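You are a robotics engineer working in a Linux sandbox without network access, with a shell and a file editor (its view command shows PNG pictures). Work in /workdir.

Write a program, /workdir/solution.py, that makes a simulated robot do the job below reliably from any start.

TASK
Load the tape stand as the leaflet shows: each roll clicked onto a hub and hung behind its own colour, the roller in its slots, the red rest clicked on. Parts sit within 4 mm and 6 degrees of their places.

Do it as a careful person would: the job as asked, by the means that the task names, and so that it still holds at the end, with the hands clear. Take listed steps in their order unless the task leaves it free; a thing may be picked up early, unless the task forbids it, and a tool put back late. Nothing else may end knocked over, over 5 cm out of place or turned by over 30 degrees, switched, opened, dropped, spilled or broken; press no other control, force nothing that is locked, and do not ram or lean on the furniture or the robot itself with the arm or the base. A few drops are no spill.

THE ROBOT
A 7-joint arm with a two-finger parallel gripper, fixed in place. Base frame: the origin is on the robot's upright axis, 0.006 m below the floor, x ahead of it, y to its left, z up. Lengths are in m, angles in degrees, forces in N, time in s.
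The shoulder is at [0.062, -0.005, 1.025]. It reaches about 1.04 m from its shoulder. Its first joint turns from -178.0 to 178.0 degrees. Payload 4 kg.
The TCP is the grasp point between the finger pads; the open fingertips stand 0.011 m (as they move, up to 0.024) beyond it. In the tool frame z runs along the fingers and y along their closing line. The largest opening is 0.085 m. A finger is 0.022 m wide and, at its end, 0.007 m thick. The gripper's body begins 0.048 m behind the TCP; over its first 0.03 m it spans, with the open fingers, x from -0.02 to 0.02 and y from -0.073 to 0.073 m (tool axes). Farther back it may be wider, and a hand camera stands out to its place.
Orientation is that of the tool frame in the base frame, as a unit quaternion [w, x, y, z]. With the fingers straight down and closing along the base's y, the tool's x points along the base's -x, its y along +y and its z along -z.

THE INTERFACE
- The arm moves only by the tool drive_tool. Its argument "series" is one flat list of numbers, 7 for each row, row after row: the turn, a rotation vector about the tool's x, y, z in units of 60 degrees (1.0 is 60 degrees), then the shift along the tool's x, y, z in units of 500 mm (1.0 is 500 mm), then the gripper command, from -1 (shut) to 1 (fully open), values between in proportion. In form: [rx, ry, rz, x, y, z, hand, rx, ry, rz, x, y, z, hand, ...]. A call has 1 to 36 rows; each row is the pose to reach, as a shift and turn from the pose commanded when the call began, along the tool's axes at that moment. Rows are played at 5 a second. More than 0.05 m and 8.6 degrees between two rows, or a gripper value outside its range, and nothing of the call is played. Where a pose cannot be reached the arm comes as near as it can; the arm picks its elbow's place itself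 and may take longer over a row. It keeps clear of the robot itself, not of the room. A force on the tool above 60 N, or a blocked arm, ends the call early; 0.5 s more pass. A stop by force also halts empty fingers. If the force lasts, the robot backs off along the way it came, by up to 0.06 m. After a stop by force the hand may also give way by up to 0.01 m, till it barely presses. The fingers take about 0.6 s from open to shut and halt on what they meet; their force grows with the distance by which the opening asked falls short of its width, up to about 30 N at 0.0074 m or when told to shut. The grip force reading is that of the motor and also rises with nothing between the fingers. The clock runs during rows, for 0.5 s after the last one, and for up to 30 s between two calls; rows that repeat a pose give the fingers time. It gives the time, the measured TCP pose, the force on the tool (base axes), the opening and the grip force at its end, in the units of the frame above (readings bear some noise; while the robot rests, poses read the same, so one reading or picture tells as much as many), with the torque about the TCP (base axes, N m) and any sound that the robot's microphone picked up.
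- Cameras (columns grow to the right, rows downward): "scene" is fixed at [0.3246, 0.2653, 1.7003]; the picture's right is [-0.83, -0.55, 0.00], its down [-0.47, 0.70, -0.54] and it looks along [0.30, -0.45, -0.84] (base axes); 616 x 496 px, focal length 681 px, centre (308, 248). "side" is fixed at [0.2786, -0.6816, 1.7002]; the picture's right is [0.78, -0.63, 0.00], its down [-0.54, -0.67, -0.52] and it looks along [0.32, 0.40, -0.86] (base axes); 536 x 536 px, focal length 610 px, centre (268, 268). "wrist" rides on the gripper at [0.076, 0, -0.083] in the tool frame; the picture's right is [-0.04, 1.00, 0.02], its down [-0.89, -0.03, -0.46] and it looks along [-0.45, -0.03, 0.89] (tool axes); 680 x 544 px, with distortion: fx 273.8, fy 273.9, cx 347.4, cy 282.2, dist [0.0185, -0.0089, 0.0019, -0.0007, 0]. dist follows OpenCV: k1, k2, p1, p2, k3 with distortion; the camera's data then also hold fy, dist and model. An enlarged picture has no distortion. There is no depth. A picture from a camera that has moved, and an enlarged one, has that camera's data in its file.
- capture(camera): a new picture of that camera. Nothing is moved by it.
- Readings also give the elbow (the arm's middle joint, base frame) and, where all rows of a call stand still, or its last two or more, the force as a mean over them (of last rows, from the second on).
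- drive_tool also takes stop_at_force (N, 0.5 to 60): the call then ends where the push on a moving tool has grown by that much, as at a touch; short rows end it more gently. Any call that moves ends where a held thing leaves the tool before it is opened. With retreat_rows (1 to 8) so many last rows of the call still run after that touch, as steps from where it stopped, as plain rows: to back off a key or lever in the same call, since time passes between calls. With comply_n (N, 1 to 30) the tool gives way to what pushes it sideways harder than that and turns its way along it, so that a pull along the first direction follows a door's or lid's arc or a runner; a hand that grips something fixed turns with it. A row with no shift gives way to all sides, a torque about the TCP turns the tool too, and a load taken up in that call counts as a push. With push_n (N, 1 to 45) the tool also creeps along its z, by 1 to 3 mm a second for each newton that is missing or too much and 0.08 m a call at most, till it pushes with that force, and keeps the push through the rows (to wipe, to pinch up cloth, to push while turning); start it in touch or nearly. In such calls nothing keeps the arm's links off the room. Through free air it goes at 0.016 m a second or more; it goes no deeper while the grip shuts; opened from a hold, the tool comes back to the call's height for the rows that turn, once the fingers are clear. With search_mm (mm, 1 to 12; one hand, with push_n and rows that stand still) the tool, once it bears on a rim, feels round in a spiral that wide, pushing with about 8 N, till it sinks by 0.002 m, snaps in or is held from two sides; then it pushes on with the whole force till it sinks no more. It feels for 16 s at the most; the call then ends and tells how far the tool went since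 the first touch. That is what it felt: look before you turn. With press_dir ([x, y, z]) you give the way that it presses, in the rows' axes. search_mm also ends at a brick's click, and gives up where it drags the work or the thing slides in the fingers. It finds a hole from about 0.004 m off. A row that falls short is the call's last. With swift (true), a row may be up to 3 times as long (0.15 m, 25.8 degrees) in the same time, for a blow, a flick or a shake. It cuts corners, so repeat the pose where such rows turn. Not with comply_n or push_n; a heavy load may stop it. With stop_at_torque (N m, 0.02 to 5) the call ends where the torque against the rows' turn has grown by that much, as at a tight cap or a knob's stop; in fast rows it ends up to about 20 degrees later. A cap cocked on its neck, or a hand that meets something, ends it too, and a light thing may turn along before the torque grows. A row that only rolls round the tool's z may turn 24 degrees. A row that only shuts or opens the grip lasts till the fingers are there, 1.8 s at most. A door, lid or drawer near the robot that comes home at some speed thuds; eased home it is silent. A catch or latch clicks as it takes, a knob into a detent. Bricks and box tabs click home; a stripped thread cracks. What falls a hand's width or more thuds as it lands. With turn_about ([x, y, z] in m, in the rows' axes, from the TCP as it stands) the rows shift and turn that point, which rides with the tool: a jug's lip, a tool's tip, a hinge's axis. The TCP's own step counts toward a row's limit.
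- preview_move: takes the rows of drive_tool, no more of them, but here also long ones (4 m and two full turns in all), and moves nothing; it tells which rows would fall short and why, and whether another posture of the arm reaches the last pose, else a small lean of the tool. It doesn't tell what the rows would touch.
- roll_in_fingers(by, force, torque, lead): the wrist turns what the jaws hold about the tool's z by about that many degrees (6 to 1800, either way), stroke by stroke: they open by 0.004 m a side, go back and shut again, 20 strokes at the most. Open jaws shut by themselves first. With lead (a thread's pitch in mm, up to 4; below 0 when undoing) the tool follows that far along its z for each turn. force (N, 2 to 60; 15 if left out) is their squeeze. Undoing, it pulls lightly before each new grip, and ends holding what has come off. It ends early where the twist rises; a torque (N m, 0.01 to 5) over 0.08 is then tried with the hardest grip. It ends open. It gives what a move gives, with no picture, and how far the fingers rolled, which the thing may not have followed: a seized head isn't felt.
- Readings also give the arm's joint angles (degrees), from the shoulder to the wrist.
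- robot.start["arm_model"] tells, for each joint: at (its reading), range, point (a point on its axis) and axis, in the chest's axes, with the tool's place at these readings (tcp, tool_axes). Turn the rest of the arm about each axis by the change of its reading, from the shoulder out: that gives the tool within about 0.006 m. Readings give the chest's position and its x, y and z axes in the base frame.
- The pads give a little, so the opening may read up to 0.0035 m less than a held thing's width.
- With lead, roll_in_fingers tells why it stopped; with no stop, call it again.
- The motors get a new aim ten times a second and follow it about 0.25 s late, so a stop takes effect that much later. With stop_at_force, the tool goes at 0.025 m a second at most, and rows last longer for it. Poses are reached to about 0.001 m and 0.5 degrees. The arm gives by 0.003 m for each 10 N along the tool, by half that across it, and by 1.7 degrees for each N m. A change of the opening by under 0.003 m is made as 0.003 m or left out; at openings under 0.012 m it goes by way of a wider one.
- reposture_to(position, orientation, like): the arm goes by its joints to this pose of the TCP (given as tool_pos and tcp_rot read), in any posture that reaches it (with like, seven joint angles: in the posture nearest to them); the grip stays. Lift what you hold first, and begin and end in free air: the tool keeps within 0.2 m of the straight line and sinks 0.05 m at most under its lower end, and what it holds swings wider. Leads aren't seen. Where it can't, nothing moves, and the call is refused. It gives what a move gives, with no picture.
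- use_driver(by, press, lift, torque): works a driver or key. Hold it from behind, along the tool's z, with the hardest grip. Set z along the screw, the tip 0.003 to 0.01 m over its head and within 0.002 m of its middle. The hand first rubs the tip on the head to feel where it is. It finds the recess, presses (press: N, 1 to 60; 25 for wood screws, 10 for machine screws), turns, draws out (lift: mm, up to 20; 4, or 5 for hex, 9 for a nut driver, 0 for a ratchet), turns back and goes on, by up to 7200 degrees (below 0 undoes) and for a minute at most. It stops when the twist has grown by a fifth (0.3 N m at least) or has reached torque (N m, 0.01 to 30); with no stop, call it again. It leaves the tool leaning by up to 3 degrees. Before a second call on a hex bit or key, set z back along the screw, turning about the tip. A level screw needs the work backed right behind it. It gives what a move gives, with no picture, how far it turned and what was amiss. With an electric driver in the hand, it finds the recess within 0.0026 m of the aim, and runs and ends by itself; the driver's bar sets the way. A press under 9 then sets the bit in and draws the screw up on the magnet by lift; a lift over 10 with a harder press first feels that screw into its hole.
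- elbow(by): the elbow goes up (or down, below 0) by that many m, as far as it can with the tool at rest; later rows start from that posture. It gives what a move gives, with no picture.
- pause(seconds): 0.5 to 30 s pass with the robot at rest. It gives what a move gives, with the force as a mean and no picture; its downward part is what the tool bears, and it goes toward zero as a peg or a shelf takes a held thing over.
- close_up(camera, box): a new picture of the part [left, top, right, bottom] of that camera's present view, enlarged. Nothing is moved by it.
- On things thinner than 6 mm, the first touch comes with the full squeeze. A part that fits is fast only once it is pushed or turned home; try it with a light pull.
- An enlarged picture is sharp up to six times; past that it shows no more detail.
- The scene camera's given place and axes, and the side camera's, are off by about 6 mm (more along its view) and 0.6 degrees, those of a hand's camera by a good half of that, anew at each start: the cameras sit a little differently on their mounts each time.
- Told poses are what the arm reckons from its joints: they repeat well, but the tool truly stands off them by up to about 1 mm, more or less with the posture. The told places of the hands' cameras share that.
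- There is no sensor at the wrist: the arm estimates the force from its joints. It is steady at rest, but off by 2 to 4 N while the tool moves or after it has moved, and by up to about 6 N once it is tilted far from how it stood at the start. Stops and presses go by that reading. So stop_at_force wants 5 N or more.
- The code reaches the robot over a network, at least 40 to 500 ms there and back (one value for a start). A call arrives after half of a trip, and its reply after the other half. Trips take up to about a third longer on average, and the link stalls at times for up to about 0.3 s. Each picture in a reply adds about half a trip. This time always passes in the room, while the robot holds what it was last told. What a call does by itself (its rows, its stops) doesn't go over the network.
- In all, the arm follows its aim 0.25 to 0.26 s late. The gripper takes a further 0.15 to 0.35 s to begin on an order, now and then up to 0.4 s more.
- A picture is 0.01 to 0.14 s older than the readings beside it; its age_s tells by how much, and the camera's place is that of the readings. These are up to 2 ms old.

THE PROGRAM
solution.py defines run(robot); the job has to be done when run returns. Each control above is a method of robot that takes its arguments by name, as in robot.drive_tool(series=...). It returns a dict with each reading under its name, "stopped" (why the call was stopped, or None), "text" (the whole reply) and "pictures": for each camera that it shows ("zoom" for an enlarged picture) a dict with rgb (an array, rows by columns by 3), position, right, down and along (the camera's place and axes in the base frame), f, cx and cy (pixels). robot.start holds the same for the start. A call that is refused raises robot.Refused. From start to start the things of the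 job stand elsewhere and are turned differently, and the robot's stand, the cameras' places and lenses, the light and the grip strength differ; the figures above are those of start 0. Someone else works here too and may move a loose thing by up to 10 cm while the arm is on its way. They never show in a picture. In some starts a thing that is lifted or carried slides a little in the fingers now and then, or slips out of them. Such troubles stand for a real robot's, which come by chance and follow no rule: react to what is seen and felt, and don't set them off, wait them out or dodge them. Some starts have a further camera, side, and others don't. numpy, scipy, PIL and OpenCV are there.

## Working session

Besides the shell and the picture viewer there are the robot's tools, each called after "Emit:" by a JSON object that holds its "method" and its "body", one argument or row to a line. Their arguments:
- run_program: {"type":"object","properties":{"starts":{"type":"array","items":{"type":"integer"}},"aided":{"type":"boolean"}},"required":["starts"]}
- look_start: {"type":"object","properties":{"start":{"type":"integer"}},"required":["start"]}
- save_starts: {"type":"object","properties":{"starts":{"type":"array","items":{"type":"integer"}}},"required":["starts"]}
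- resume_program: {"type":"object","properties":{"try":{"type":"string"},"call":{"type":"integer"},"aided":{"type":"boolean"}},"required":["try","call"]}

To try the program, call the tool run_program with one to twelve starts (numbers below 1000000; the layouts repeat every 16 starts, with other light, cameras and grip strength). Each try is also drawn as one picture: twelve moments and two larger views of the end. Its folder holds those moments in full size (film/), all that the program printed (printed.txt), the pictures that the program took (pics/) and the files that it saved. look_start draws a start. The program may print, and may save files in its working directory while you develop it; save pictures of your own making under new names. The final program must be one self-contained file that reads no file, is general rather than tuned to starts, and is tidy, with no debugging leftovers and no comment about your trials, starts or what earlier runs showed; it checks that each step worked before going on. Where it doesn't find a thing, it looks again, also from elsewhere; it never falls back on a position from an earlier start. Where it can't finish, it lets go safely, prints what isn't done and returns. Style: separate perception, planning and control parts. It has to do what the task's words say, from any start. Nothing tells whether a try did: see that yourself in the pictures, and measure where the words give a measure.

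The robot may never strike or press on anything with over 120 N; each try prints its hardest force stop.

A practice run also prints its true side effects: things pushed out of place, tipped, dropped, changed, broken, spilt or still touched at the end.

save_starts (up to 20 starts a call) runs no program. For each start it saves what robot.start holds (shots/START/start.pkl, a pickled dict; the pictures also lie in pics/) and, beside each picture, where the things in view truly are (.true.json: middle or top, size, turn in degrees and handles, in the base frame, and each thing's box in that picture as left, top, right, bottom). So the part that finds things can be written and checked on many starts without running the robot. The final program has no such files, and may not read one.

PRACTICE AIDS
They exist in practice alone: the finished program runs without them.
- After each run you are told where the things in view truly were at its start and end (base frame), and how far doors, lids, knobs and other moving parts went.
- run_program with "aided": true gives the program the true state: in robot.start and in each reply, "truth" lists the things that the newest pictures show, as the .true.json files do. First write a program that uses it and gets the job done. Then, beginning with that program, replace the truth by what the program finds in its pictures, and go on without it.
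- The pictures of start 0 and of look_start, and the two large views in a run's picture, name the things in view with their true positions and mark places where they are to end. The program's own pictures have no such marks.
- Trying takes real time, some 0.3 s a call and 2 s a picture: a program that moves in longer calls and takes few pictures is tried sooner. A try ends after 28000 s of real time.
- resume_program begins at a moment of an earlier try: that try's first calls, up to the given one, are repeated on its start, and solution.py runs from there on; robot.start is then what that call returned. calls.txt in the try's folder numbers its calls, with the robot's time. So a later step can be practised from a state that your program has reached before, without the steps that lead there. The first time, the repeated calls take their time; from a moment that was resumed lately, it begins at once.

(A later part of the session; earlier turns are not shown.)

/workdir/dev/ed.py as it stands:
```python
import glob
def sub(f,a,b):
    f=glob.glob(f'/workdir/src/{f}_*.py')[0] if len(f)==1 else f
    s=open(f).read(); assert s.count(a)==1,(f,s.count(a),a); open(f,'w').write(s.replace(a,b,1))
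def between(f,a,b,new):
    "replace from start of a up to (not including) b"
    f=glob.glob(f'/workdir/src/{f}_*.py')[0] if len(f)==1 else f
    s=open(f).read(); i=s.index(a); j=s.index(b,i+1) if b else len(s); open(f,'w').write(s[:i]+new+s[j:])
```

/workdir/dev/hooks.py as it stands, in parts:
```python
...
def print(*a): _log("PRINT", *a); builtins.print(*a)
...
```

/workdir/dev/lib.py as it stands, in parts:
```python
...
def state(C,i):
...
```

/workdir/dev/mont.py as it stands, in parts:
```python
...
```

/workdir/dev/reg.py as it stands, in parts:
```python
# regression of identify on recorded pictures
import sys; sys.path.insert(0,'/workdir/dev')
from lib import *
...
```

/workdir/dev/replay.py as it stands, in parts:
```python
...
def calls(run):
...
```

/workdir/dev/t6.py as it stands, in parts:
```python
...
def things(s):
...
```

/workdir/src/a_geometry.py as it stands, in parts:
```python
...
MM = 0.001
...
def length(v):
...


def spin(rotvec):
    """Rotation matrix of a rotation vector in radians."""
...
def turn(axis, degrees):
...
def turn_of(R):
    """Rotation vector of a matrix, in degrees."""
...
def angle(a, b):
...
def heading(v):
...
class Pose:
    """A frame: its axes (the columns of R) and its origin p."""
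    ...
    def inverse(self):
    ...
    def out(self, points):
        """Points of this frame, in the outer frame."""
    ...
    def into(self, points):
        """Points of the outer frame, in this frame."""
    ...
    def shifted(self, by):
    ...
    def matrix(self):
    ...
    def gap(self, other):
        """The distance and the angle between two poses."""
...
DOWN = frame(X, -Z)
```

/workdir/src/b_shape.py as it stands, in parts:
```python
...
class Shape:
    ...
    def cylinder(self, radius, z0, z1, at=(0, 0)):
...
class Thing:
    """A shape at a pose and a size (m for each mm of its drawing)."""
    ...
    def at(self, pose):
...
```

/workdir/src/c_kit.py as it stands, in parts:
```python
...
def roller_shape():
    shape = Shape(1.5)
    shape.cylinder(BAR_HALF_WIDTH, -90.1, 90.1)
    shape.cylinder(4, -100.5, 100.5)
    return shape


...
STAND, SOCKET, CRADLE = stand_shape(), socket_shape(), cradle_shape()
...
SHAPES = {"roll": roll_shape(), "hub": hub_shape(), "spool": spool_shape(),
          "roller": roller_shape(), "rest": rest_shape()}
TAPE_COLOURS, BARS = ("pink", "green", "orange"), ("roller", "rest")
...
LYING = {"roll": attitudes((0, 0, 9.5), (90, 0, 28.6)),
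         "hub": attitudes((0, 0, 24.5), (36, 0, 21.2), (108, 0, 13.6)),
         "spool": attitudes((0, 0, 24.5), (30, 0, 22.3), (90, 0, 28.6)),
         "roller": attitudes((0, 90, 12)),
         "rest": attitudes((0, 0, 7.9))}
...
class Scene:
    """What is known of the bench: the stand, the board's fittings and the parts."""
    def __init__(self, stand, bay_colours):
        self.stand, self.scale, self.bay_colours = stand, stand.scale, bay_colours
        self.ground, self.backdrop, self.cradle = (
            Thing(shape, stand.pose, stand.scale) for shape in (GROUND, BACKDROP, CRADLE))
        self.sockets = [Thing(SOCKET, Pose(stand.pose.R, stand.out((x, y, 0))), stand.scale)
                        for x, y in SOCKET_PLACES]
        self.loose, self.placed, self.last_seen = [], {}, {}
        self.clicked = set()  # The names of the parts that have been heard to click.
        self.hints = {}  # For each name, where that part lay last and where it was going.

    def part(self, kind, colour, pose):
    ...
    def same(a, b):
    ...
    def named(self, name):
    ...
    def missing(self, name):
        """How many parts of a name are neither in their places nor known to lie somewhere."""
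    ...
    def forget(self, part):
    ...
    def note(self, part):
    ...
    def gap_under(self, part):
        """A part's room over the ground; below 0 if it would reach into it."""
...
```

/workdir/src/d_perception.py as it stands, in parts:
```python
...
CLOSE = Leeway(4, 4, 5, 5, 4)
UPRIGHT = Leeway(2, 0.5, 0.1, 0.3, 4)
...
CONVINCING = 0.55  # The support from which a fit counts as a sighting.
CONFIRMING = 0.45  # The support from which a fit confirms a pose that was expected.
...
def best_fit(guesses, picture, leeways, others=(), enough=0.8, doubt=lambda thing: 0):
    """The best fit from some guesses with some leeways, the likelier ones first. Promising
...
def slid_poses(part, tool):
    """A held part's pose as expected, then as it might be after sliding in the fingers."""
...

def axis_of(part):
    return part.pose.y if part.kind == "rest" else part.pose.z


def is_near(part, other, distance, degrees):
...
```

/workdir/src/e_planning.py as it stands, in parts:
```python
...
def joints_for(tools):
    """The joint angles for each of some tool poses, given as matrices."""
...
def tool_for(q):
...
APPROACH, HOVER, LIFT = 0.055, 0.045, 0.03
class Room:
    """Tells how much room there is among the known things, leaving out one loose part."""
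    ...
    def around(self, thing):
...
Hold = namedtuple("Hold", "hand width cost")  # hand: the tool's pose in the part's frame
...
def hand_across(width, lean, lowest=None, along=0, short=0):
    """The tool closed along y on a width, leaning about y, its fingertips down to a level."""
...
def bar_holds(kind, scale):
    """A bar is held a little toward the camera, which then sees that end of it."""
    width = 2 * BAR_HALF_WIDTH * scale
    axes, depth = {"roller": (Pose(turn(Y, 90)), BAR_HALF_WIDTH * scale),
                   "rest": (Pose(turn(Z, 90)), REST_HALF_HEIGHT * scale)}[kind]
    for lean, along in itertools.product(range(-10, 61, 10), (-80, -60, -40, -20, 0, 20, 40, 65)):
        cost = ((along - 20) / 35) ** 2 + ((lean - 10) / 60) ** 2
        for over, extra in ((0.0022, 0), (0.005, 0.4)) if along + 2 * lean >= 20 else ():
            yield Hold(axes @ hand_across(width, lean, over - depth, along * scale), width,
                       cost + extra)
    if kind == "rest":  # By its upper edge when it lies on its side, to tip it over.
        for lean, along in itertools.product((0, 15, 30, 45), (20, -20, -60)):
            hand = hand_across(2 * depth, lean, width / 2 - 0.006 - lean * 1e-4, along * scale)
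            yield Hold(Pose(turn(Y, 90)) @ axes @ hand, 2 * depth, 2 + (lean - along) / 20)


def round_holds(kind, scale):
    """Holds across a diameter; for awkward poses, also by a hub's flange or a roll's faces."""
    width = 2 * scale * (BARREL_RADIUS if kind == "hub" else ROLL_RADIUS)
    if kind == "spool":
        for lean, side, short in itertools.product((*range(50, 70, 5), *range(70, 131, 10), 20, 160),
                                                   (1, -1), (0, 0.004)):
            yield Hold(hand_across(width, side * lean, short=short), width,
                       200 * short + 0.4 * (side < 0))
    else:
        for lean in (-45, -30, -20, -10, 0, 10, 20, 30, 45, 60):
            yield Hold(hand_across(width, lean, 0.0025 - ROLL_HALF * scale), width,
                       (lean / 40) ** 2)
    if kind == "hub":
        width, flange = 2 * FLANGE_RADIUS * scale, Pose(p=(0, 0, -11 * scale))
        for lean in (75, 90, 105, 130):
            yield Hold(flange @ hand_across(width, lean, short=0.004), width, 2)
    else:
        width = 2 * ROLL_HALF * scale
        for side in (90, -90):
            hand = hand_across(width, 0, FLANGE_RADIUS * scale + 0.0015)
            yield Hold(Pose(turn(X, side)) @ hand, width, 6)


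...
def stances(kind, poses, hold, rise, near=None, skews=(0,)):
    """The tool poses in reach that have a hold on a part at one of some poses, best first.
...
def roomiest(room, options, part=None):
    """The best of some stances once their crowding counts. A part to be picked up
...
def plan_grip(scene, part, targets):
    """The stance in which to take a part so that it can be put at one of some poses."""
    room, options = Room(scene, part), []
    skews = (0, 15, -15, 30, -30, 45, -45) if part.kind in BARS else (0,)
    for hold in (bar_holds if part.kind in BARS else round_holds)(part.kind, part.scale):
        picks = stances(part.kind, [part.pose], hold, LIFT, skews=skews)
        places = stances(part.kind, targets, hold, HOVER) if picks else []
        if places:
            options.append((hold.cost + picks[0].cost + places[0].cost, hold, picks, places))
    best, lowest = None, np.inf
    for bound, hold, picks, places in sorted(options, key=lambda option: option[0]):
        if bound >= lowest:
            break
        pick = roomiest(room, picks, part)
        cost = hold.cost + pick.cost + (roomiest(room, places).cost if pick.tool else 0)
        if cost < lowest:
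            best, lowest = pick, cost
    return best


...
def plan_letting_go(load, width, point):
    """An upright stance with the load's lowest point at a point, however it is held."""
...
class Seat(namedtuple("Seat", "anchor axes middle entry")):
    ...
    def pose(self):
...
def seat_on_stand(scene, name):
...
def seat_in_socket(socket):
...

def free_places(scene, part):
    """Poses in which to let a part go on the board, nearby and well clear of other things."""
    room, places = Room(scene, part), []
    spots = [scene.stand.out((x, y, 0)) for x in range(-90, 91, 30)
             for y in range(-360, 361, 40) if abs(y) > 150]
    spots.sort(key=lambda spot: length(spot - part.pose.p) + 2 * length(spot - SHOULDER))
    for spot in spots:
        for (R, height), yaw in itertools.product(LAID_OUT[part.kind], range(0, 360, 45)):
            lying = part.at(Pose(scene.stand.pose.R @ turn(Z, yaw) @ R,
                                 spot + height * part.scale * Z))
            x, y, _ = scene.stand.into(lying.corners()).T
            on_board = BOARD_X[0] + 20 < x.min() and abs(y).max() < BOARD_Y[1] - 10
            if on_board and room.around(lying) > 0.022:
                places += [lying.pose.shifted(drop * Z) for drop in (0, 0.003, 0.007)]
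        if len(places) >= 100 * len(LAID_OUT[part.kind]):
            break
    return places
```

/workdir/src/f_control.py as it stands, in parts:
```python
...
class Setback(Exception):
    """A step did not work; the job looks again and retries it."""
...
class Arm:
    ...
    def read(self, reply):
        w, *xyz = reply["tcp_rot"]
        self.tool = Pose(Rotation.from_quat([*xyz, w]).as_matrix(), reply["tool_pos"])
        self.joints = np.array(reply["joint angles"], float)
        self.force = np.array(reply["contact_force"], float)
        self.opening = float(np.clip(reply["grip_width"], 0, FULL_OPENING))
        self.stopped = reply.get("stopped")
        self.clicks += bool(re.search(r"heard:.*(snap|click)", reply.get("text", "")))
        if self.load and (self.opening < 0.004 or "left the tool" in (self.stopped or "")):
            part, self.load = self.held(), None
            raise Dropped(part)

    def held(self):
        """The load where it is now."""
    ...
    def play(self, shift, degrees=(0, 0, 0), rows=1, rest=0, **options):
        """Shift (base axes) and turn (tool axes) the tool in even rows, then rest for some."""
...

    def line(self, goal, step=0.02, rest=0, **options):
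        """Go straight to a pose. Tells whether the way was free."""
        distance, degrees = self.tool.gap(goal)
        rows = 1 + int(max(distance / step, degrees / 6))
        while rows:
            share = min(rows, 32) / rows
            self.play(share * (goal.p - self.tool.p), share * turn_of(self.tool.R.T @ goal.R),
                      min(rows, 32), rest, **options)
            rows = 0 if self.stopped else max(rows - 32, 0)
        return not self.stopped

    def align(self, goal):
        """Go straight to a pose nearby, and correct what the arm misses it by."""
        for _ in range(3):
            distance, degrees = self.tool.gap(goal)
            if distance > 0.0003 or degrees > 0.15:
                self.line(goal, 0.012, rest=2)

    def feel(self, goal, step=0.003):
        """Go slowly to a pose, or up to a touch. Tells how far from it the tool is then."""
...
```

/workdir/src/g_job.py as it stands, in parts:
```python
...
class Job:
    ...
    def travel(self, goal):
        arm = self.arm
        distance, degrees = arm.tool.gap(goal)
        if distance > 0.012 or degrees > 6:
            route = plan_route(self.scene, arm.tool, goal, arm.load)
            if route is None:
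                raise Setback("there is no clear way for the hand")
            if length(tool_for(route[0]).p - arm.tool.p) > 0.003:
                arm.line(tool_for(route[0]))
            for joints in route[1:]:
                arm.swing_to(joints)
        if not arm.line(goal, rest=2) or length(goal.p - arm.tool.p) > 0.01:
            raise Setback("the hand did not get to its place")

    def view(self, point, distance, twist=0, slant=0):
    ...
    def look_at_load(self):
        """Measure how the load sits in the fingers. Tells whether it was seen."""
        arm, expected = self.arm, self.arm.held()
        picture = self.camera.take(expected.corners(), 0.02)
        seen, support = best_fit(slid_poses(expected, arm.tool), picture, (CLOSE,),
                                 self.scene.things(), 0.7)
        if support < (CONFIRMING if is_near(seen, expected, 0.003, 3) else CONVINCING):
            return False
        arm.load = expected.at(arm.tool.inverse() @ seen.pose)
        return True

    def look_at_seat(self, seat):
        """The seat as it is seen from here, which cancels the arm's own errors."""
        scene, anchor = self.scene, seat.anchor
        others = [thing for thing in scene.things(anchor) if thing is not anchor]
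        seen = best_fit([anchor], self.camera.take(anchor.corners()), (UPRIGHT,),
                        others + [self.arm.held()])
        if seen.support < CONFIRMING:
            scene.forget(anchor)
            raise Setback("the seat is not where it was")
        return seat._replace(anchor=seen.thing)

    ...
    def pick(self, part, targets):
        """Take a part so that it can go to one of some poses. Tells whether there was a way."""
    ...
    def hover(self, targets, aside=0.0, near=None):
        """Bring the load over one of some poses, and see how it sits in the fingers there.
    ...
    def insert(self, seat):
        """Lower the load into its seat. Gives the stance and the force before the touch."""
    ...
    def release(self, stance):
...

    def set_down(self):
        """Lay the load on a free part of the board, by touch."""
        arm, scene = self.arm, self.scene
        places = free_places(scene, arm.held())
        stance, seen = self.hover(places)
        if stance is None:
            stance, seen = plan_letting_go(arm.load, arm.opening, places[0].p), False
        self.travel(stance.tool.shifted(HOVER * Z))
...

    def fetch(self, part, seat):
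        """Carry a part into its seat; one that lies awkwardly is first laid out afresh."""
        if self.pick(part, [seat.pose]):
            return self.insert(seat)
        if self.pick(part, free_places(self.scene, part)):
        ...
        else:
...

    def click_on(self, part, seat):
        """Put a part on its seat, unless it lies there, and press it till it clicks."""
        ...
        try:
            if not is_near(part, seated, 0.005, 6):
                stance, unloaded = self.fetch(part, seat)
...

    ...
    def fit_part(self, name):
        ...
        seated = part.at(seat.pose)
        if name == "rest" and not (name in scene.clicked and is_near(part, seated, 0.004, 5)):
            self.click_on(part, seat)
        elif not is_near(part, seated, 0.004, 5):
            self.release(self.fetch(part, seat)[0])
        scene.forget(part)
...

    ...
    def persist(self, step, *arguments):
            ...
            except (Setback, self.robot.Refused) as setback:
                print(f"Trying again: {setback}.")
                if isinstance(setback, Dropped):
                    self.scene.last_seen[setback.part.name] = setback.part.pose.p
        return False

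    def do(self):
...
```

```bash
cd /workdir/dev; cat > /tmp/e.py <<'E'
import sys; sys.path.insert(0,'/workdir/dev')
from ed import *
sub('c','shape.cylinder(4, -100.5, 100.5)','shape.cylinder(4, -100, 100)')
sub('d','''def axis_of(part)''','''def find_load(expected, tool, picture, others):
    """A held part as the picture shows it, if it does. It counts as having slid only
    where that fits clearly better."""
    kept = best_fit([expected], picture, (UPRIGHT,), others)
    guesses = list(slid_poses(expected, tool))
    guesses = guesses[:1 if kept.support > 0.75 else 30 if kept.support > CONVINCING else None]
    margin = 0.15 if expected.kind == "roller" else 0.02
    slid = best_fit(guesses, picture, (CLOSE,), others, max(0.75, kept.support + margin))
    if slid.support > max(CONVINCING, kept.support + margin):
        return slid.thing
    return kept.thing if kept.support > CONFIRMING else None


def axis_of(part)''')
between('g','        seen, support = best_fit(slid_poses','    def look_at_seat','''        seen = find_load(expected, arm.tool, picture, self.scene.things())
        if seen:
            arm.load = seen.at(arm.tool.inverse() @ seen.pose)
        return seen is not None

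''')
sub('e','''        for over, extra in ((0.0022, 0), (0.005, 0.4)) if along + 2 * lean >= 20 else ():
            yield Hold(axes @ hand_across(width, lean, over - depth, along * scale), width,
                       cost + extra)
''','''        for over in (-0.0015, 0.0022, 0.005) if along + 2 * lean >= 20 else ():
            hand = hand_across(width, lean, over - depth, along * scale)
            yield Hold(axes @ hand, width, cost + 140 * (over + 0.0015))
''')
sub('e','''    """A bar is held a little toward the camera, which then sees that end of it."""''','''    """A bar is held deep, and a little toward the camera, which then sees that end of it."""''')
between('f','    def line(self','    def align','''    def line(self, goal, step=0.02, rest=0, **options):
        """Go straight to a pose. Tells whether the way was free."""
        for _ in range(8):
            distance, degrees = self.tool.gap(goal)
            rows = 1 + int(max(distance / step, degrees / 6))
            share = min(rows, 32) / rows
            self.play(share * (goal.p - self.tool.p), share * turn_of(self.tool.R.T @ goal.R),
                      min(rows, 32), rest, **options)
            if (self.stopped or share == 1) and not self.lost_hold:
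                break
        return not self.stopped

''')
sub('f','''        if self.load and (self.opening < 0.004 or "left the tool" in (self.stopped or "")):''','''        self.lost_hold = "left the tool" in (self.stopped or "")
        if self.load and (self.lost_hold or self.opening < 0.004):''')
sub('g','''            if length(tool_for(route[0]).p - arm.tool.p) > 0.003:
                arm.line(tool_for(route[0]))
''','''            above = tool_for(route[0])
            if length(above.p - arm.tool.p) > 0.003 and not arm.line(above):
                raise Setback("the hand is caught")
''')
sub('c','''        self.hints = {}''','''        self.fallen = set()  # The names of those that lie as they fell.
        self.hints = {}''')
sub('g','''        if self.pick(part, [seat.pose]):
            return''','''        self.scene.fallen.discard(part.name)
        if self.pick(part, [seat.pose]):
            return''')
sub('g','''            if not is_near(part, seated, 0.005, 6):''','''            if part.name in self.scene.fallen or not is_near(part, seated, 0.005, 6):''')
sub('g','''        if name == "rest" and not (name in scene.clicked and is_near(part, seated, 0.004, 5)):
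            self.click_on(part, seat)
        elif not is_near(part, seated, 0.004, 5):
''','''        there = is_near(part, seated, 0.004, 5)
        if name == "rest":
            if name not in scene.clicked or not there:
                self.click_on(part, seat)
        elif name in scene.fallen or not there:
''')
sub('g','''                    self.scene.last_seen[setback.part.name] = setback.part.pose.p
''','''                    self.scene.fallen.add(setback.part.name)
                    self.scene.last_seen[setback.part.name] = setback.part.pose.p
''')
E
python /tmp/e.py; cat t6.py
```

```text
from lib import *
import json
def things(s):
    seen={}
    for c in ['scene','side']:
        try:
            for t in json.load(open(f'../shots/{s}/pics/000_{c}.true.json'))['things']: seen[(t['name'],tuple(t['centre']))]=t
        except FileNotFoundError: pass
    return list(seen.values())
def scene_of(s):
    T=things(s); rl=[t for t in T if 'roller' in t['name']][0]; k=rl['size'][2]/201; Rs=turn(Z,rl['yaw'])
    sc=Scene(Thing(STAND,Pose(Rs,rl['centre']-Rs@np.array([-55,-280,14.5])*k),k),list(TAPE_COLOURS))
    for t in T:
        n=t['name']
        if 'hub' in n: sc.note(sc.part('hub',None,Pose(turn(Y,t.get('tilt',0)),t['centre'])))
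        elif 'marking' in n: sc.note(sc.part('roll',n.split()[0],Pose(p=t['centre'])))
        elif 'roller' in n: sc.note(sc.part('roller',None,Pose(Rs@turn(X,90),t['centre'])))
        elif 'rest' in n: sc.note(sc.part('rest',None,Pose(turn(Z,t['yaw']-90),t['centre'])))
    for t in sc.loose:
        if t.kind in('roll','rest'): t.pose.p[2]=sc.stand.pose.p[2]+k*LYING[t.kind][0][1]
    return sc
def st(s): return 'NONE' if s is None else f"c{s.cost:.1f} t{angle(s.tool.z,-Z):.0f} h{heading(s.tool.x):.0f} o{s.opening*1e3:.0f}"
def go(sc,part,seat,out):
    t=time.time(); g=plan_grip(sc,part,[seat.pose]); t=time.time()-t; p=r=None; sc.forget(part); t2=time.time()
    if g:
        load=part.at(g.hold.hand.inverse()); p=plan_placing(sc,load,g.hold.width,[seat.pose])
        if p: r=plan_route(sc,g.tool.shifted(LIFT*Z),p.tool.shifted(HOVER*Z),load)
    out.append(f"{part.kind} {st(g)}"+(f" a{(g.hold.hand.p*1e3).round()}" if g and part.kind in('rest',) else '')+f" > {st(p)} r{r and [int(1e3*(tool_for(q).p[2]-sc.stand.pose.p[2])) for q in r]} {t:.1f}+{time.time()-t2:.1f}s")
if __name__=='__main__':
  for s in map(int,sys.argv[1:]):
    sc=scene_of(s); out=[]
    for c,so in zip(TAPE_COLOURS,sc.sockets[::-1]):
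        hub=sc.part('hub',None,seat_in_socket(so).pose); go(sc,sc.named(c)[0],seat_on_hub(hub),out); sc.forget(hub)
        sp=sc.part('spool',c,hub.pose); seat=seat_on_stand(sc,c); go(sc,sp,seat,out); sc.placed[c]=sp.at(seat.pose)
    for n in('roller','rest'):
        p=sc.named(n)[0]; seat=seat_on_stand(sc,n); go(sc,p,seat,out)
        if n=='roller': sc.placed[n]=p.at(seat.pose)
    out.append('tamp '+st(plan_tamping(sc,p.at(seat.pose))))
    print(s,' | '.join(out))
```

```bash
cd /workdir/dev; cat > mock.py <<'E'
# the real job logic on random layouts, with a kinematic arm and perfect perception
import lib
from lib import *
import io,contextlib
def layout(seed):
    g=np.random.default_rng(seed); w=g.uniform(-1,1)
    k=(0.955+0.085*w+g.uniform(-.035,.035))*MM
    p=(g.uniform(.53,.72),g.uniform(-.39,.04),0.765+0.07*w+g.uniform(-.045,.045))
    yaw=np.clip(heading(p)*0.6+8+g.uniform(-9,9),-15,15)
    sc=Scene(Thing(STAND,Pose(turn(Z,yaw),p),k),list(TAPE_COLOURS)); S=sc.stand; R=S.pose.R
    sc.note(sc.part('roller',None,Pose(R@turn(X,90),S.out((-55,-282,14)))))
    def put(mk):
        for _ in range(300):
            t=mk()
            if Room(sc).around(t)>0.004 and sc.gap_under(t)>-0.0008: return sc.loose.append(t)
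        raise ValueError
    for i,so in enumerate(sc.sockets):
        if g.random()<0.1:
            A,h=LYING['hub'][g.choice([1,1,2])]
            put(lambda: sc.part('hub',None,Pose(turn(Z,g.uniform(0,360))@A,so.out(turn(Z,g.uniform(0,360))@(g.uniform(30,50),0,h)))))
        else: sc.note(sc.part('hub',None,seat_in_socket(so).pose))
    for c,y in zip(g.permutation(TAPE_COLOURS),(185,278,370)):
        put(lambda: sc.part('roll',str(c),Pose(p=S.out((g.uniform(35,100),y+g.uniform(-20,20),9.5)))))
    put(lambda: sc.part('rest',None,Pose(turn(Z,g.uniform(0,360)),S.out((g.uniform(30,110),g.uniform(-370,-260),7.9)))))
    return sc
class Robot:
    class Refused(Exception): pass
class A(Arm):
    def __init__(s): s.tool=Pose(turn(Y,180),(.45,.29,1.05)); s.load=None; s.clicks=0; s.opening=.085; s.force=np.zeros(3); s.stopped=None; s.lost_hold=False; s.command=1
    def play(s,shift,degrees=(0,0,0),*a,**k): s.tool=Pose(s.tool.R@spin(np.radians(degrees)),s.tool.p+shift); s.check()
    def check(s):
        q=joints_for(s.tool.matrix())[0]
        if length(tool_for(q).p-s.tool.p)>.001 or abs(q[3])>147 or abs(q[5])>120: W['notes'].append(f'unreach {q.round()}')
    def swing_to(s,q):
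        if s.load:
            a=joints_for(s.tool.matrix())[0]
            for m in np.linspace(a,q,12): W['path'].append((s.load.kind,*W['sc'].stand.pose.into((tool_for(m)@s.load.pose).p)))
        s.tool=tool_for(q); s.check()
    def press(s,*a): s.clicks+=1
    def open_to(s,w):
        if s.load:
            t=s.held(); s.load=None
            if t.kind=='hub' and angle(t.pose.z,Z)>20: t=t.at(Pose(turn(Z,heading(t.pose.z))@LYING['hub'][1][0],np.r_[t.pose.p[:2],W['sc'].stand.out((0,0,21.2))[2]]))
            W['sc'].loose.append(t)
        if w==0 and W.get('grip'):
            part,grip=W.pop('grip'); W['sc'].forget(part); w=grip.hold.width
            if grip.skew: W['sc'].loose.append(part.at(s.tool@grip.hold.hand.inverse()))
        s.opening=w
BR=state(calls('013_start100'),32).br
class Cam:
    bracket=BR
    def take(s,*a): return None
class J(Job):
    ATTEMPTS=4
    def __init__(s): s.robot=Robot; s.arm=A(); s.camera=Cam(); s.scene=None; s.angles=deque(s.SEARCH_ANGLES)
    def measure_stand(s):
        s.arm.tool=Pose(turn(Y,-30)@DOWN,(.42,0,1.14)); s.scene=Scene(W['sc'].stand,list(TAPE_COLOURS))
        n=sum(s.view(s.scene.stand.out((0,0,30)),*v) for v in s.STAND_VIEWS)
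        if n<4: W['notes'].append(f'views {n}')
    def survey(s,name):
        for t in W['sc'].loose:
            if s.scene.missing(t.name)>0 and not any(Scene.same(t,o) for o in s.scene.loose) and (t.name in BARS)==(name in BARS): s.scene.note(t)
    def mount_roll(s,c):
        Job.mount_roll(s,c); sp=s.scene.named(c)[0]; W['sc'].forget(s.scene.part('hub',None,sp.pose)); W['sc'].note(sp)
    def look_at_load(s): return True
    def look_at_seat(s,seat): return seat
    def is_in_place(s,p): return True
_pg=lib.plan_grip
def pg(sc,part,t):
    g=_pg(sc,part,t); W['grip']=g and (part,g); return g
lib.plan_grip=pg
lib.identify=lambda gs,pic,sc: min((t for t in W['sc'].loose if t.name==gs[0].name),key=lambda t:length(t.pose.p-gs[0].pose.p))
W={}
def one(seed):
    try: W.update(sc=layout(seed),notes=[],path=[])
    except ValueError: return None
    sc=W['sc']; o=io.StringIO(); hubs=[round(angle(t.pose.z,Z)) for t in sc.named('hub')]
    with contextlib.redirect_stdout(o): J().do()
    L=o.getvalue().replace('Trying again: ','').split('\n')[:-1]
    if len(L)>1 or W['notes'] or 'loaded' not in L[-1]: print(seed,sc.stand.pose.p.round(2),round(heading(sc.stand.pose.x)),round(sc.scale*1e3,2),hubs,list(dict.fromkeys(L)),W['notes'][:2],flush=True)
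    return 'loaded' in L[-1],W['path']
if __name__=='__main__':
    from multiprocessing import Pool
    R=[r for r in Pool(2).map(one,range(int(sys.argv[1]),int(sys.argv[2])),1) if r]
    print('ok',sum(r[0] for r in R),'of',len(R))
    for k in SHAPES:
        P=np.array([p[1:] for r in R for p in r[1] if p[0]==k])*1e3
        if len(P): print(k,'x',np.percentile(P[:,0],(5,25,50,95)).round(),'z',np.percentile(P[:,2],(5,50,95)).round())
E
export OMP_NUM_THREADS=1 OPENBLAS_NUM_THREADS=1; time python mock.py 0 60 2>&1 | cut -c1-260
```

```text
2 [ 0.68 -0.35  0.74] -4 0.9 [0, 36, 0] ['the orange could not go to its seat as it lay.', 'The tape stand is loaded.'] []
4 [ 0.72 -0.36  0.84] -10 1.03 [0, 0, 0] ['the orange could not go to its seat as it lay.', 'Not done: orange, roller, rest.'] []
9 [ 0.64 -0.06  0.84] 13 1.0 [0, 0, 108] ['the hub could not go to its seat as it lay.', 'The tape stand is loaded.'] []
11 [ 0.64 -0.38  0.68] -3 0.89 [36, 0, 0] ['the orange could not go to its seat as it lay.', 'The tape stand is loaded.'] []
13 [ 0.68 -0.28  0.78] 3 1.04 [0, 108, 108] ['the hub could not go to its seat as it lay.', 'The tape stand is loaded.'] []
21 [ 0.66 -0.35  0.82] 0 1.01 [0, 0, 0] ['the orange could not go to its seat as it lay.', 'the rest could not go to its seat as it lay.', 'Not done: rest.'] []
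24 [ 0.64 -0.17  0.75] 0 0.92 [0, 108, 0] ['the hub could not go to its seat as it lay.', 'The tape stand is loaded.'] []
27 [ 0.55 -0.25  0.83] -1 0.98 [108, 0, 0] ['the hub could not go to its seat as it lay.', 'The tape stand is loaded.'] []
31 [ 0.66 -0.19  0.84] -10 0.99 [108, 0, 0] ['the hub could not go to its seat as it lay.', 'The tape stand is loaded.'] []
40 [ 0.71 -0.36  0.81] -1 1.01 [0, 0, 0] ['the orange could not go to its seat as it lay.', 'The tape stand is loaded.'] []
50 [0.63 0.03 0.78] 12 1.03 [108, 0, 0] ['the hub could not go to its seat as it lay.', 'The tape stand is loaded.'] []
52 [ 0.63 -0.39  0.79] -3 0.98 [0, 36, 0] ['the orange could not go to its seat as it lay.', 'The tape stand is loaded.'] []
55 [ 0.57 -0.29  0.81] -4 1.04 [0, 0, 108] ['the hub could not go to its seat as it lay.', 'The tape stand is loaded.'] []
59 [ 0.55 -0.23  0.75] -12 0.99 [108, 0, 0] ['the hub could not go to its seat as it lay.', 'The tape stand is loaded.'] []
ok 58 of 60
roll x [-72. -37.   4.  76.] z [67. 71. 93.]
hub x [-113.  -72.  -52.   48.] z [ 75.  94. 120.]
spool x [-150.  -66.  -47.   36.] z [ 93. 120. 146.]
roller x [-105.  -64.  -50.   -8.] z [ 75.  90. 118.]
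rest x [-108.  -70.  -46.   72.] z [ 68.  83. 117.]
real	2m27.617s
user	4m52.028s
sys	0m0.465s
```

```bash
cd /workdir/dev; cat > /tmp/v2.py <<'E'
import sys; sys.path.insert(0,'/workdir/dev')
from mock import *
print([(j['range']) for j in calls('013_start100')[0][2]['arm_model']['joints']] if 'joints' in calls('013_start100')[0][2]['arm_model'] else calls('013_start100')[0][2]['arm_model'].keys())
for seed in (2,4,11,52):
    sc=layout(seed); sc.loose=[t for t in sc.loose if t.kind in BARS]
    for c in ('pink','green'): sc.placed[c]=sc.part('spool',c,seat_on_stand(sc,c).pose)
    sp=sc.part('spool','orange',seat_in_socket(sc.sockets[0]).pose); room=Room(sc); out=[]
    for h in round_holds('spool',sc.scale):
        lean=round(angle(h.hand.z,-Z))
        if not 55<=lean<=90 or h.cost>0.5: continue
        a=stances('spool',[sp.pose],h,LIFT); b=stances('spool',[seat_on_stand(sc,'orange').pose],h,HOVER)
        out.append(f"{lean}{'+-'[h.cost>0]}:{len(a)>0:d}{roomiest(room,a).cost:.0f}/{len(b)>0:d}{roomiest(room,b).cost:.0f}")
    print(seed,*out)
sc=layout(21); r=sc.named('rest')[0]; print(r.pose.p,heading(r.pose.y),sc.stand.into(r.pose.p))
E
python /tmp/v2.py
```

```text
dict_keys(['at', 'range', 'point', 'axis', 'slides', 'tcp', 'tool_axes'])
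2 55+:11/1inf 55-:1inf/0inf 60+:11/1inf 60-:1inf/0inf 65+:11/1inf 65-:1inf/1inf 70+:1inf/14 70-:1inf/14 80+:0inf/11 80-:0inf/12 90+:0inf/11 90-:0inf/11
4 55+:11/1inf 55-:1inf/0inf 60+:11/1inf 60-:1inf/1inf 65+:11/1inf 65-:1inf/1inf 70+:1inf/1inf 70-:1inf/1inf 80+:0inf/12 80-:0inf/12 90+:0inf/11 90-:0inf/11
11 55+:11/0inf 55-:1inf/0inf 60+:11/1inf 60-:1inf/0inf 65+:11/1inf 65-:1inf/1inf 70+:1inf/14 70-:1inf/14 80+:0inf/11 80-:0inf/11 90+:0inf/10 90-:0inf/10
52 55+:11/0inf 55-:1inf/0inf 60+:11/1inf 60-:1inf/0inf 65+:12/1inf 65-:1inf/1inf 70+:1inf/13 70-:1inf/14 80+:0inf/11 80-:0inf/11 90+:0inf/11 90-:0inf/11
[ 0.7305 -0.6526  0.8241] -147.44249006255816 [  65.3116 -297.8304    7.9   ]
```

```bash
cd /workdir/dev; cat > /tmp/v2.py <<'E'
import sys; sys.path.insert(0,'/workdir/dev')
from mock import *
import mock
def pg2(sc,part,t):
    g=pg(sc,part,t)
    if part.name in ('orange','rest') and part.kind!='roll':
        print(part.kind,sc.stand.into(part.pose.p).round(),round(angle(axis_of(part),Z)),round(heading(axis_of(part))),len(t),g and (round(angle(g.hold.hand.z,-Z)),round(angle(g.tool.z,-Z)),g.skew))
        if not g and part.kind=='rest' and len(t)==1 and not W.get('d'):
            W['d']=1; room=Room(sc,part)
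            for h in list(bar_holds('rest',sc.scale))[1:-12:3]:
                a=stances('rest',[part.pose],h,LIFT,skews=(0,15,-15,30,-30,45,-45)); b=stances('rest',t,h,HOVER)
                print(f"{h.hand.p[1]*1e3:.0f},{angle(h.hand.z,-Z):.0f}:{len(a)>0:d}{roomiest(room,a,part).cost:.0f}/{len(b)>0:d}{roomiest(room,b).cost:.0f}",end=' ')
    return g
lib.plan_grip=pg2
one(4); one(21)
E
python /tmp/v2.py
```

```text
4 [ 0.72 -0.36  0.84] -10 1.03 [0, 0, 0] ['spool [-45. 192.  25.] 0 0 1 None', 'spool [-45. 192.  25.] 0 0 495 (20, 20, 0)', 'the orange could not go to its seat as it lay.', 'spool [ 30. 200.  22.] 30 125 1 None', 'spool [ 30. 200.  22.] 30 125 495 (20, 13, 0)', 'Not done: orange, roller, rest.'] []
21 [ 0.66 -0.35  0.82] 0 1.01 [0, 0, 0] ['spool [-45. 192.  25.] 0 0 1 None', 'spool [-45. 192.  25.] 0 0 492 (20, 20, 0)', 'the orange could not go to its seat as it lay.', 'spool [ 30. 280.  23.] 30 45 1 (90, 61, 0)', 'rest [  65. -298.    8.] 90 -147 1 None', '43,10:0inf/12 69,10:0inf/11 20,0:0inf/12 40,0:0inf/12 66,0:0inf/12 -3,10:0inf/11 17,10:0inf/12 37,10:0inf/12 63,10:0inf/11 -26,20:0inf/12 -6,20:0inf/12 15,20:0inf/12 35,20:0inf/12 60,20:0inf/12 -48,30:0inf/12 -28,30:0inf/12 -8,30:0inf/12 12,30:0inf/12 32,30:0inf/12 58,30:0inf/12 -70,40:0inf/12 -50,40:0inf/12 -30,40:0inf/12 -10,40:0inf/12 10,40:0inf/12 31,40:0inf/12 56,40:0inf/12 -92,50:0inf/13 -72,50:0inf/12 -52,50:0inf/12 -31,50:0inf/12 -11,50:0inf/12 9,50:0inf/12 29,50:0inf/12 55,50:0inf/12 -93,60:1inf/14 -73,60:1inf/13 -52,60:1inf/12 -32,60:1inf/12 -12,60:1inf/13 8,60:1inf/12 28,60:1inf/12 54,60:1inf/13 rest [  65. -298.    8.] 90 -147 306 None', 'the rest could not go to its seat as it lay.', 'rest [  65. -298.    8.] 90 -147 306 None', 'Not done: rest.'] []
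```

```bash
cd /workdir/dev; cat > /tmp/e.py <<'E'
import sys; sys.path.insert(0,'/workdir/dev')
from ed import *
sub('e','''    for lean, along in itertools.product(range(-10, 61, 10), (-80, -60, -40, -20, 0, 20, 40, 65)):
''','''    for lean, along in itertools.product((-10, 0, 10, 20, 30, 40, 48, 54, 60),
                                         (-80, -60, -40, -20, 0, 20, 40, 65)):
''')
sub('e','skews = (0, 15, -15, 30, -30, 45, -45) if','skews = (0, 15, -15, 30, -30, 45, -45, 57, -57) if')
sub('e','''        for lean, side, short in itertools.product((*range(50, 70, 5), *range(70, 131, 10), 20, 160),
                                                   (1, -1), (0, 0.004)):
''','''        leans = (20, 50, 55, 60, 64, 66, 68, 70, 75, *range(80, 131, 10), 160)
        for lean, side, short in itertools.product(leans, (1, -1), (0, 0.004)):
''')
sub('e','''    return places''','''    return places


def handy_places(scene, spool, goal):
    """Free places where a spool lies tilted such that it can go to a goal with one grip."""
    lying = (pose for pose in free_places(scene, spool, drops=(0,)) if abs(pose.z[2]) > 0.8)
    handy = (pose for pose in lying if plan_grip(scene, spool.at(pose), [goal]))
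    return list(itertools.islice(handy, 12))''')
sub('e','def free_places(scene, part):','def free_places(scene, part, drops=(0, 0.003, 0.007)):')
sub('e','for drop in (0, 0.003, 0.007)]','for drop in drops]')
between('g','    def set_down','    def click_on','''    def set_down(self, places=None):
        """Lay the load on a free part of the board, by touch."""
        arm, scene = self.arm, self.scene
        places = places or free_places(scene, arm.held())
        stance, seen = self.hover(places)
        if stance is None:
            stance, seen = plan_letting_go(arm.load, arm.opening, places[0].p), False
        self.travel(stance.tool.shifted(HOVER * Z))
        arm.feel(stance.tool.shifted(0 if seen else -0.01 * Z))
        scene.last_seen[arm.load.name] = arm.held().pose.p
        self.release(stance)

    def fetch(self, part, seat):
        """Carry a part into its seat; one that lies awkwardly is first laid out afresh."""
        scene = self.scene
        scene.fallen.discard(part.name)
        if self.pick(part, [seat.pose]):
            return self.insert(seat)
        handy = handy_places(scene, part, seat.pose) if part.kind == "spool" else []
        for places in (handy, free_places(scene, part)):
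            if places and self.pick(part, places):
                self.set_down(places)
                break
        else:
            self.angles.rotate()
        scene.forget(part)
        raise Setback(f"the {part.name} could not go to its seat as it lay")

''')
sub('/workdir/dev/mock.py','''    p=(g.uniform(.53,.72),g.uniform(-.39,.04),0.765+0.07*w+g.uniform(-.045,.045))
    yaw=np.clip(heading(p)*0.6+8+g.uniform(-9,9),-15,15)
''','''    yaw=g.uniform(-13,13); e=g.beta(.5,.5,2)
    if seed%2: e=1-0.15*g.random(2)
    p=turn(Z,yaw)@(.575+.13*e[0],-.095-.21*e[1],0.765+0.06*w+g.uniform(-.055,.055))
''')
sub('/workdir/dev/mock.py','g.uniform(30,110),g.uniform(-370,-260)','g.uniform(10,110),g.uniform(-390,-260)')
sub('/workdir/dev/mock.py',"    if len(L)>1 or","    L=[l for l in L if 'the hub could' not in l]\n    if len(L)>1 or")
E
python /tmp/e.py; export OMP_NUM_THREADS=1 OPENBLAS_NUM_THREADS=1; time python mock.py 0 140 2>&1 | sed 's/ could not go to its seat as it lay//g' | cut -c1-200
```

```text
5 [ 0.71 -0.3   0.86] 0 1.03 [0, 0, 0] ['the orange.', 'The tape stand is loaded.'] []
6 [ 0.63 -0.17  0.73] -3 0.95 [108, 0, 108] ['the hub is not in sight.', 'Not done: orange, roller, rest.'] []
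9 [ 0.72 -0.27  0.85] 3 1.0 [0, 0, 0] ['the orange.', 'The tape stand is loaded.'] []
15 [ 0.68 -0.34  0.84] -4 1.01 [0, 0, 0] ['the orange.', 'The tape stand is loaded.'] []
17 [ 0.7  -0.26  0.75] 2 0.99 [0, 0, 108] ['Not done: orange, roller, rest.'] []
27 [ 0.64 -0.41  0.84] -10 0.98 [0, 0, 0] ['the orange.', 'The tape stand is loaded.'] []
29 [ 0.7  -0.3   0.68] 1 0.88 [0, 0, 0] ['the rest.', 'Not done: rest.'] []
38 [ 0.59 -0.15  0.76] 6 0.94 [0, 108, 0] ['Not done: orange, roller, rest.'] []
37 [ 0.64 -0.41  0.81] -11 1.0 [0, 0, 0] ['the orange.', 'The tape stand is loaded.'] []
41 [ 0.64 -0.39  0.86] -10 1.05 [0, 0, 0] ['the orange.', 'The tape stand is loaded.'] []
55 [ 0.65 -0.38  0.82] -7 1.04 [36, 0, 0] ['the orange.', 'The tape stand is loaded.'] []
59 [ 0.62 -0.42  0.82] -10 0.99 [0, 0, 0] ['the orange.', 'The tape stand is loaded.'] []
63 [ 0.65 -0.39  0.83] -8 1.0 [0, 0, 0] ['the orange.', 'The tape stand is loaded.'] []
67 [ 0.7 -0.3  0.8] 0 0.91 [0, 108, 0] ['Not done: orange, roller, rest.'] []
77 [ 0.66 -0.37  0.83] -7 1.01 [0, 0, 0] ['the orange.', 'the rest.', 'Not done: rest.'] []
79 [ 0.74 -0.16  0.83] 11 1.0 [0, 0, 0] ['the orange.', 'The tape stand is loaded.'] []
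97 [ 0.71 -0.29  0.81] 1 0.98 [0, 0, 0] ['the orange.', 'The tape stand is loaded.'] []
107 [ 0.69 -0.3   0.82] 0 0.98 [0, 0, 108] ['Not done: orange, roller, rest.'] []
117 [ 0.71 -0.27  0.82] 3 0.99 [0, 0, 36] ['the orange.', 'The tape stand is loaded.'] []
119 [ 0.74 -0.18  0.87] 8 1.05 [0, 0, 0] ['the orange.', 'The tape stand is loaded.'] []
125 [ 0.69 -0.32  0.83] -3 1.01 [0, 0, 0] ['the orange.', 'The tape stand is loaded.'] []
134 [ 0.69 -0.27  0.8 ] 1 1.03 [0, 0, 108] ['Not done: orange, roller, rest.'] []
137 [ 0.69 -0.33  0.81] -2 1.0 [0, 0, 0] ['the orange.', 'The tape stand is loaded.'] []
ok 132 of 140
roll x [-73. -35.   5.  75.] z [68. 72. 94.]
hub x [-113.  -80.  -52.   35.] z [ 71.  80. 117.]
spool x [-151.  -75.  -51.   34.] z [ 95. 121. 147.]
roller x [-106.  -64.  -53.  -13.] z [ 71.  85. 116.]
rest x [-107.  -72.  -47.   64.] z [ 67.  82. 123.]
real	6m39.917s
user	13m10.172s
sys	0m0.342s
```

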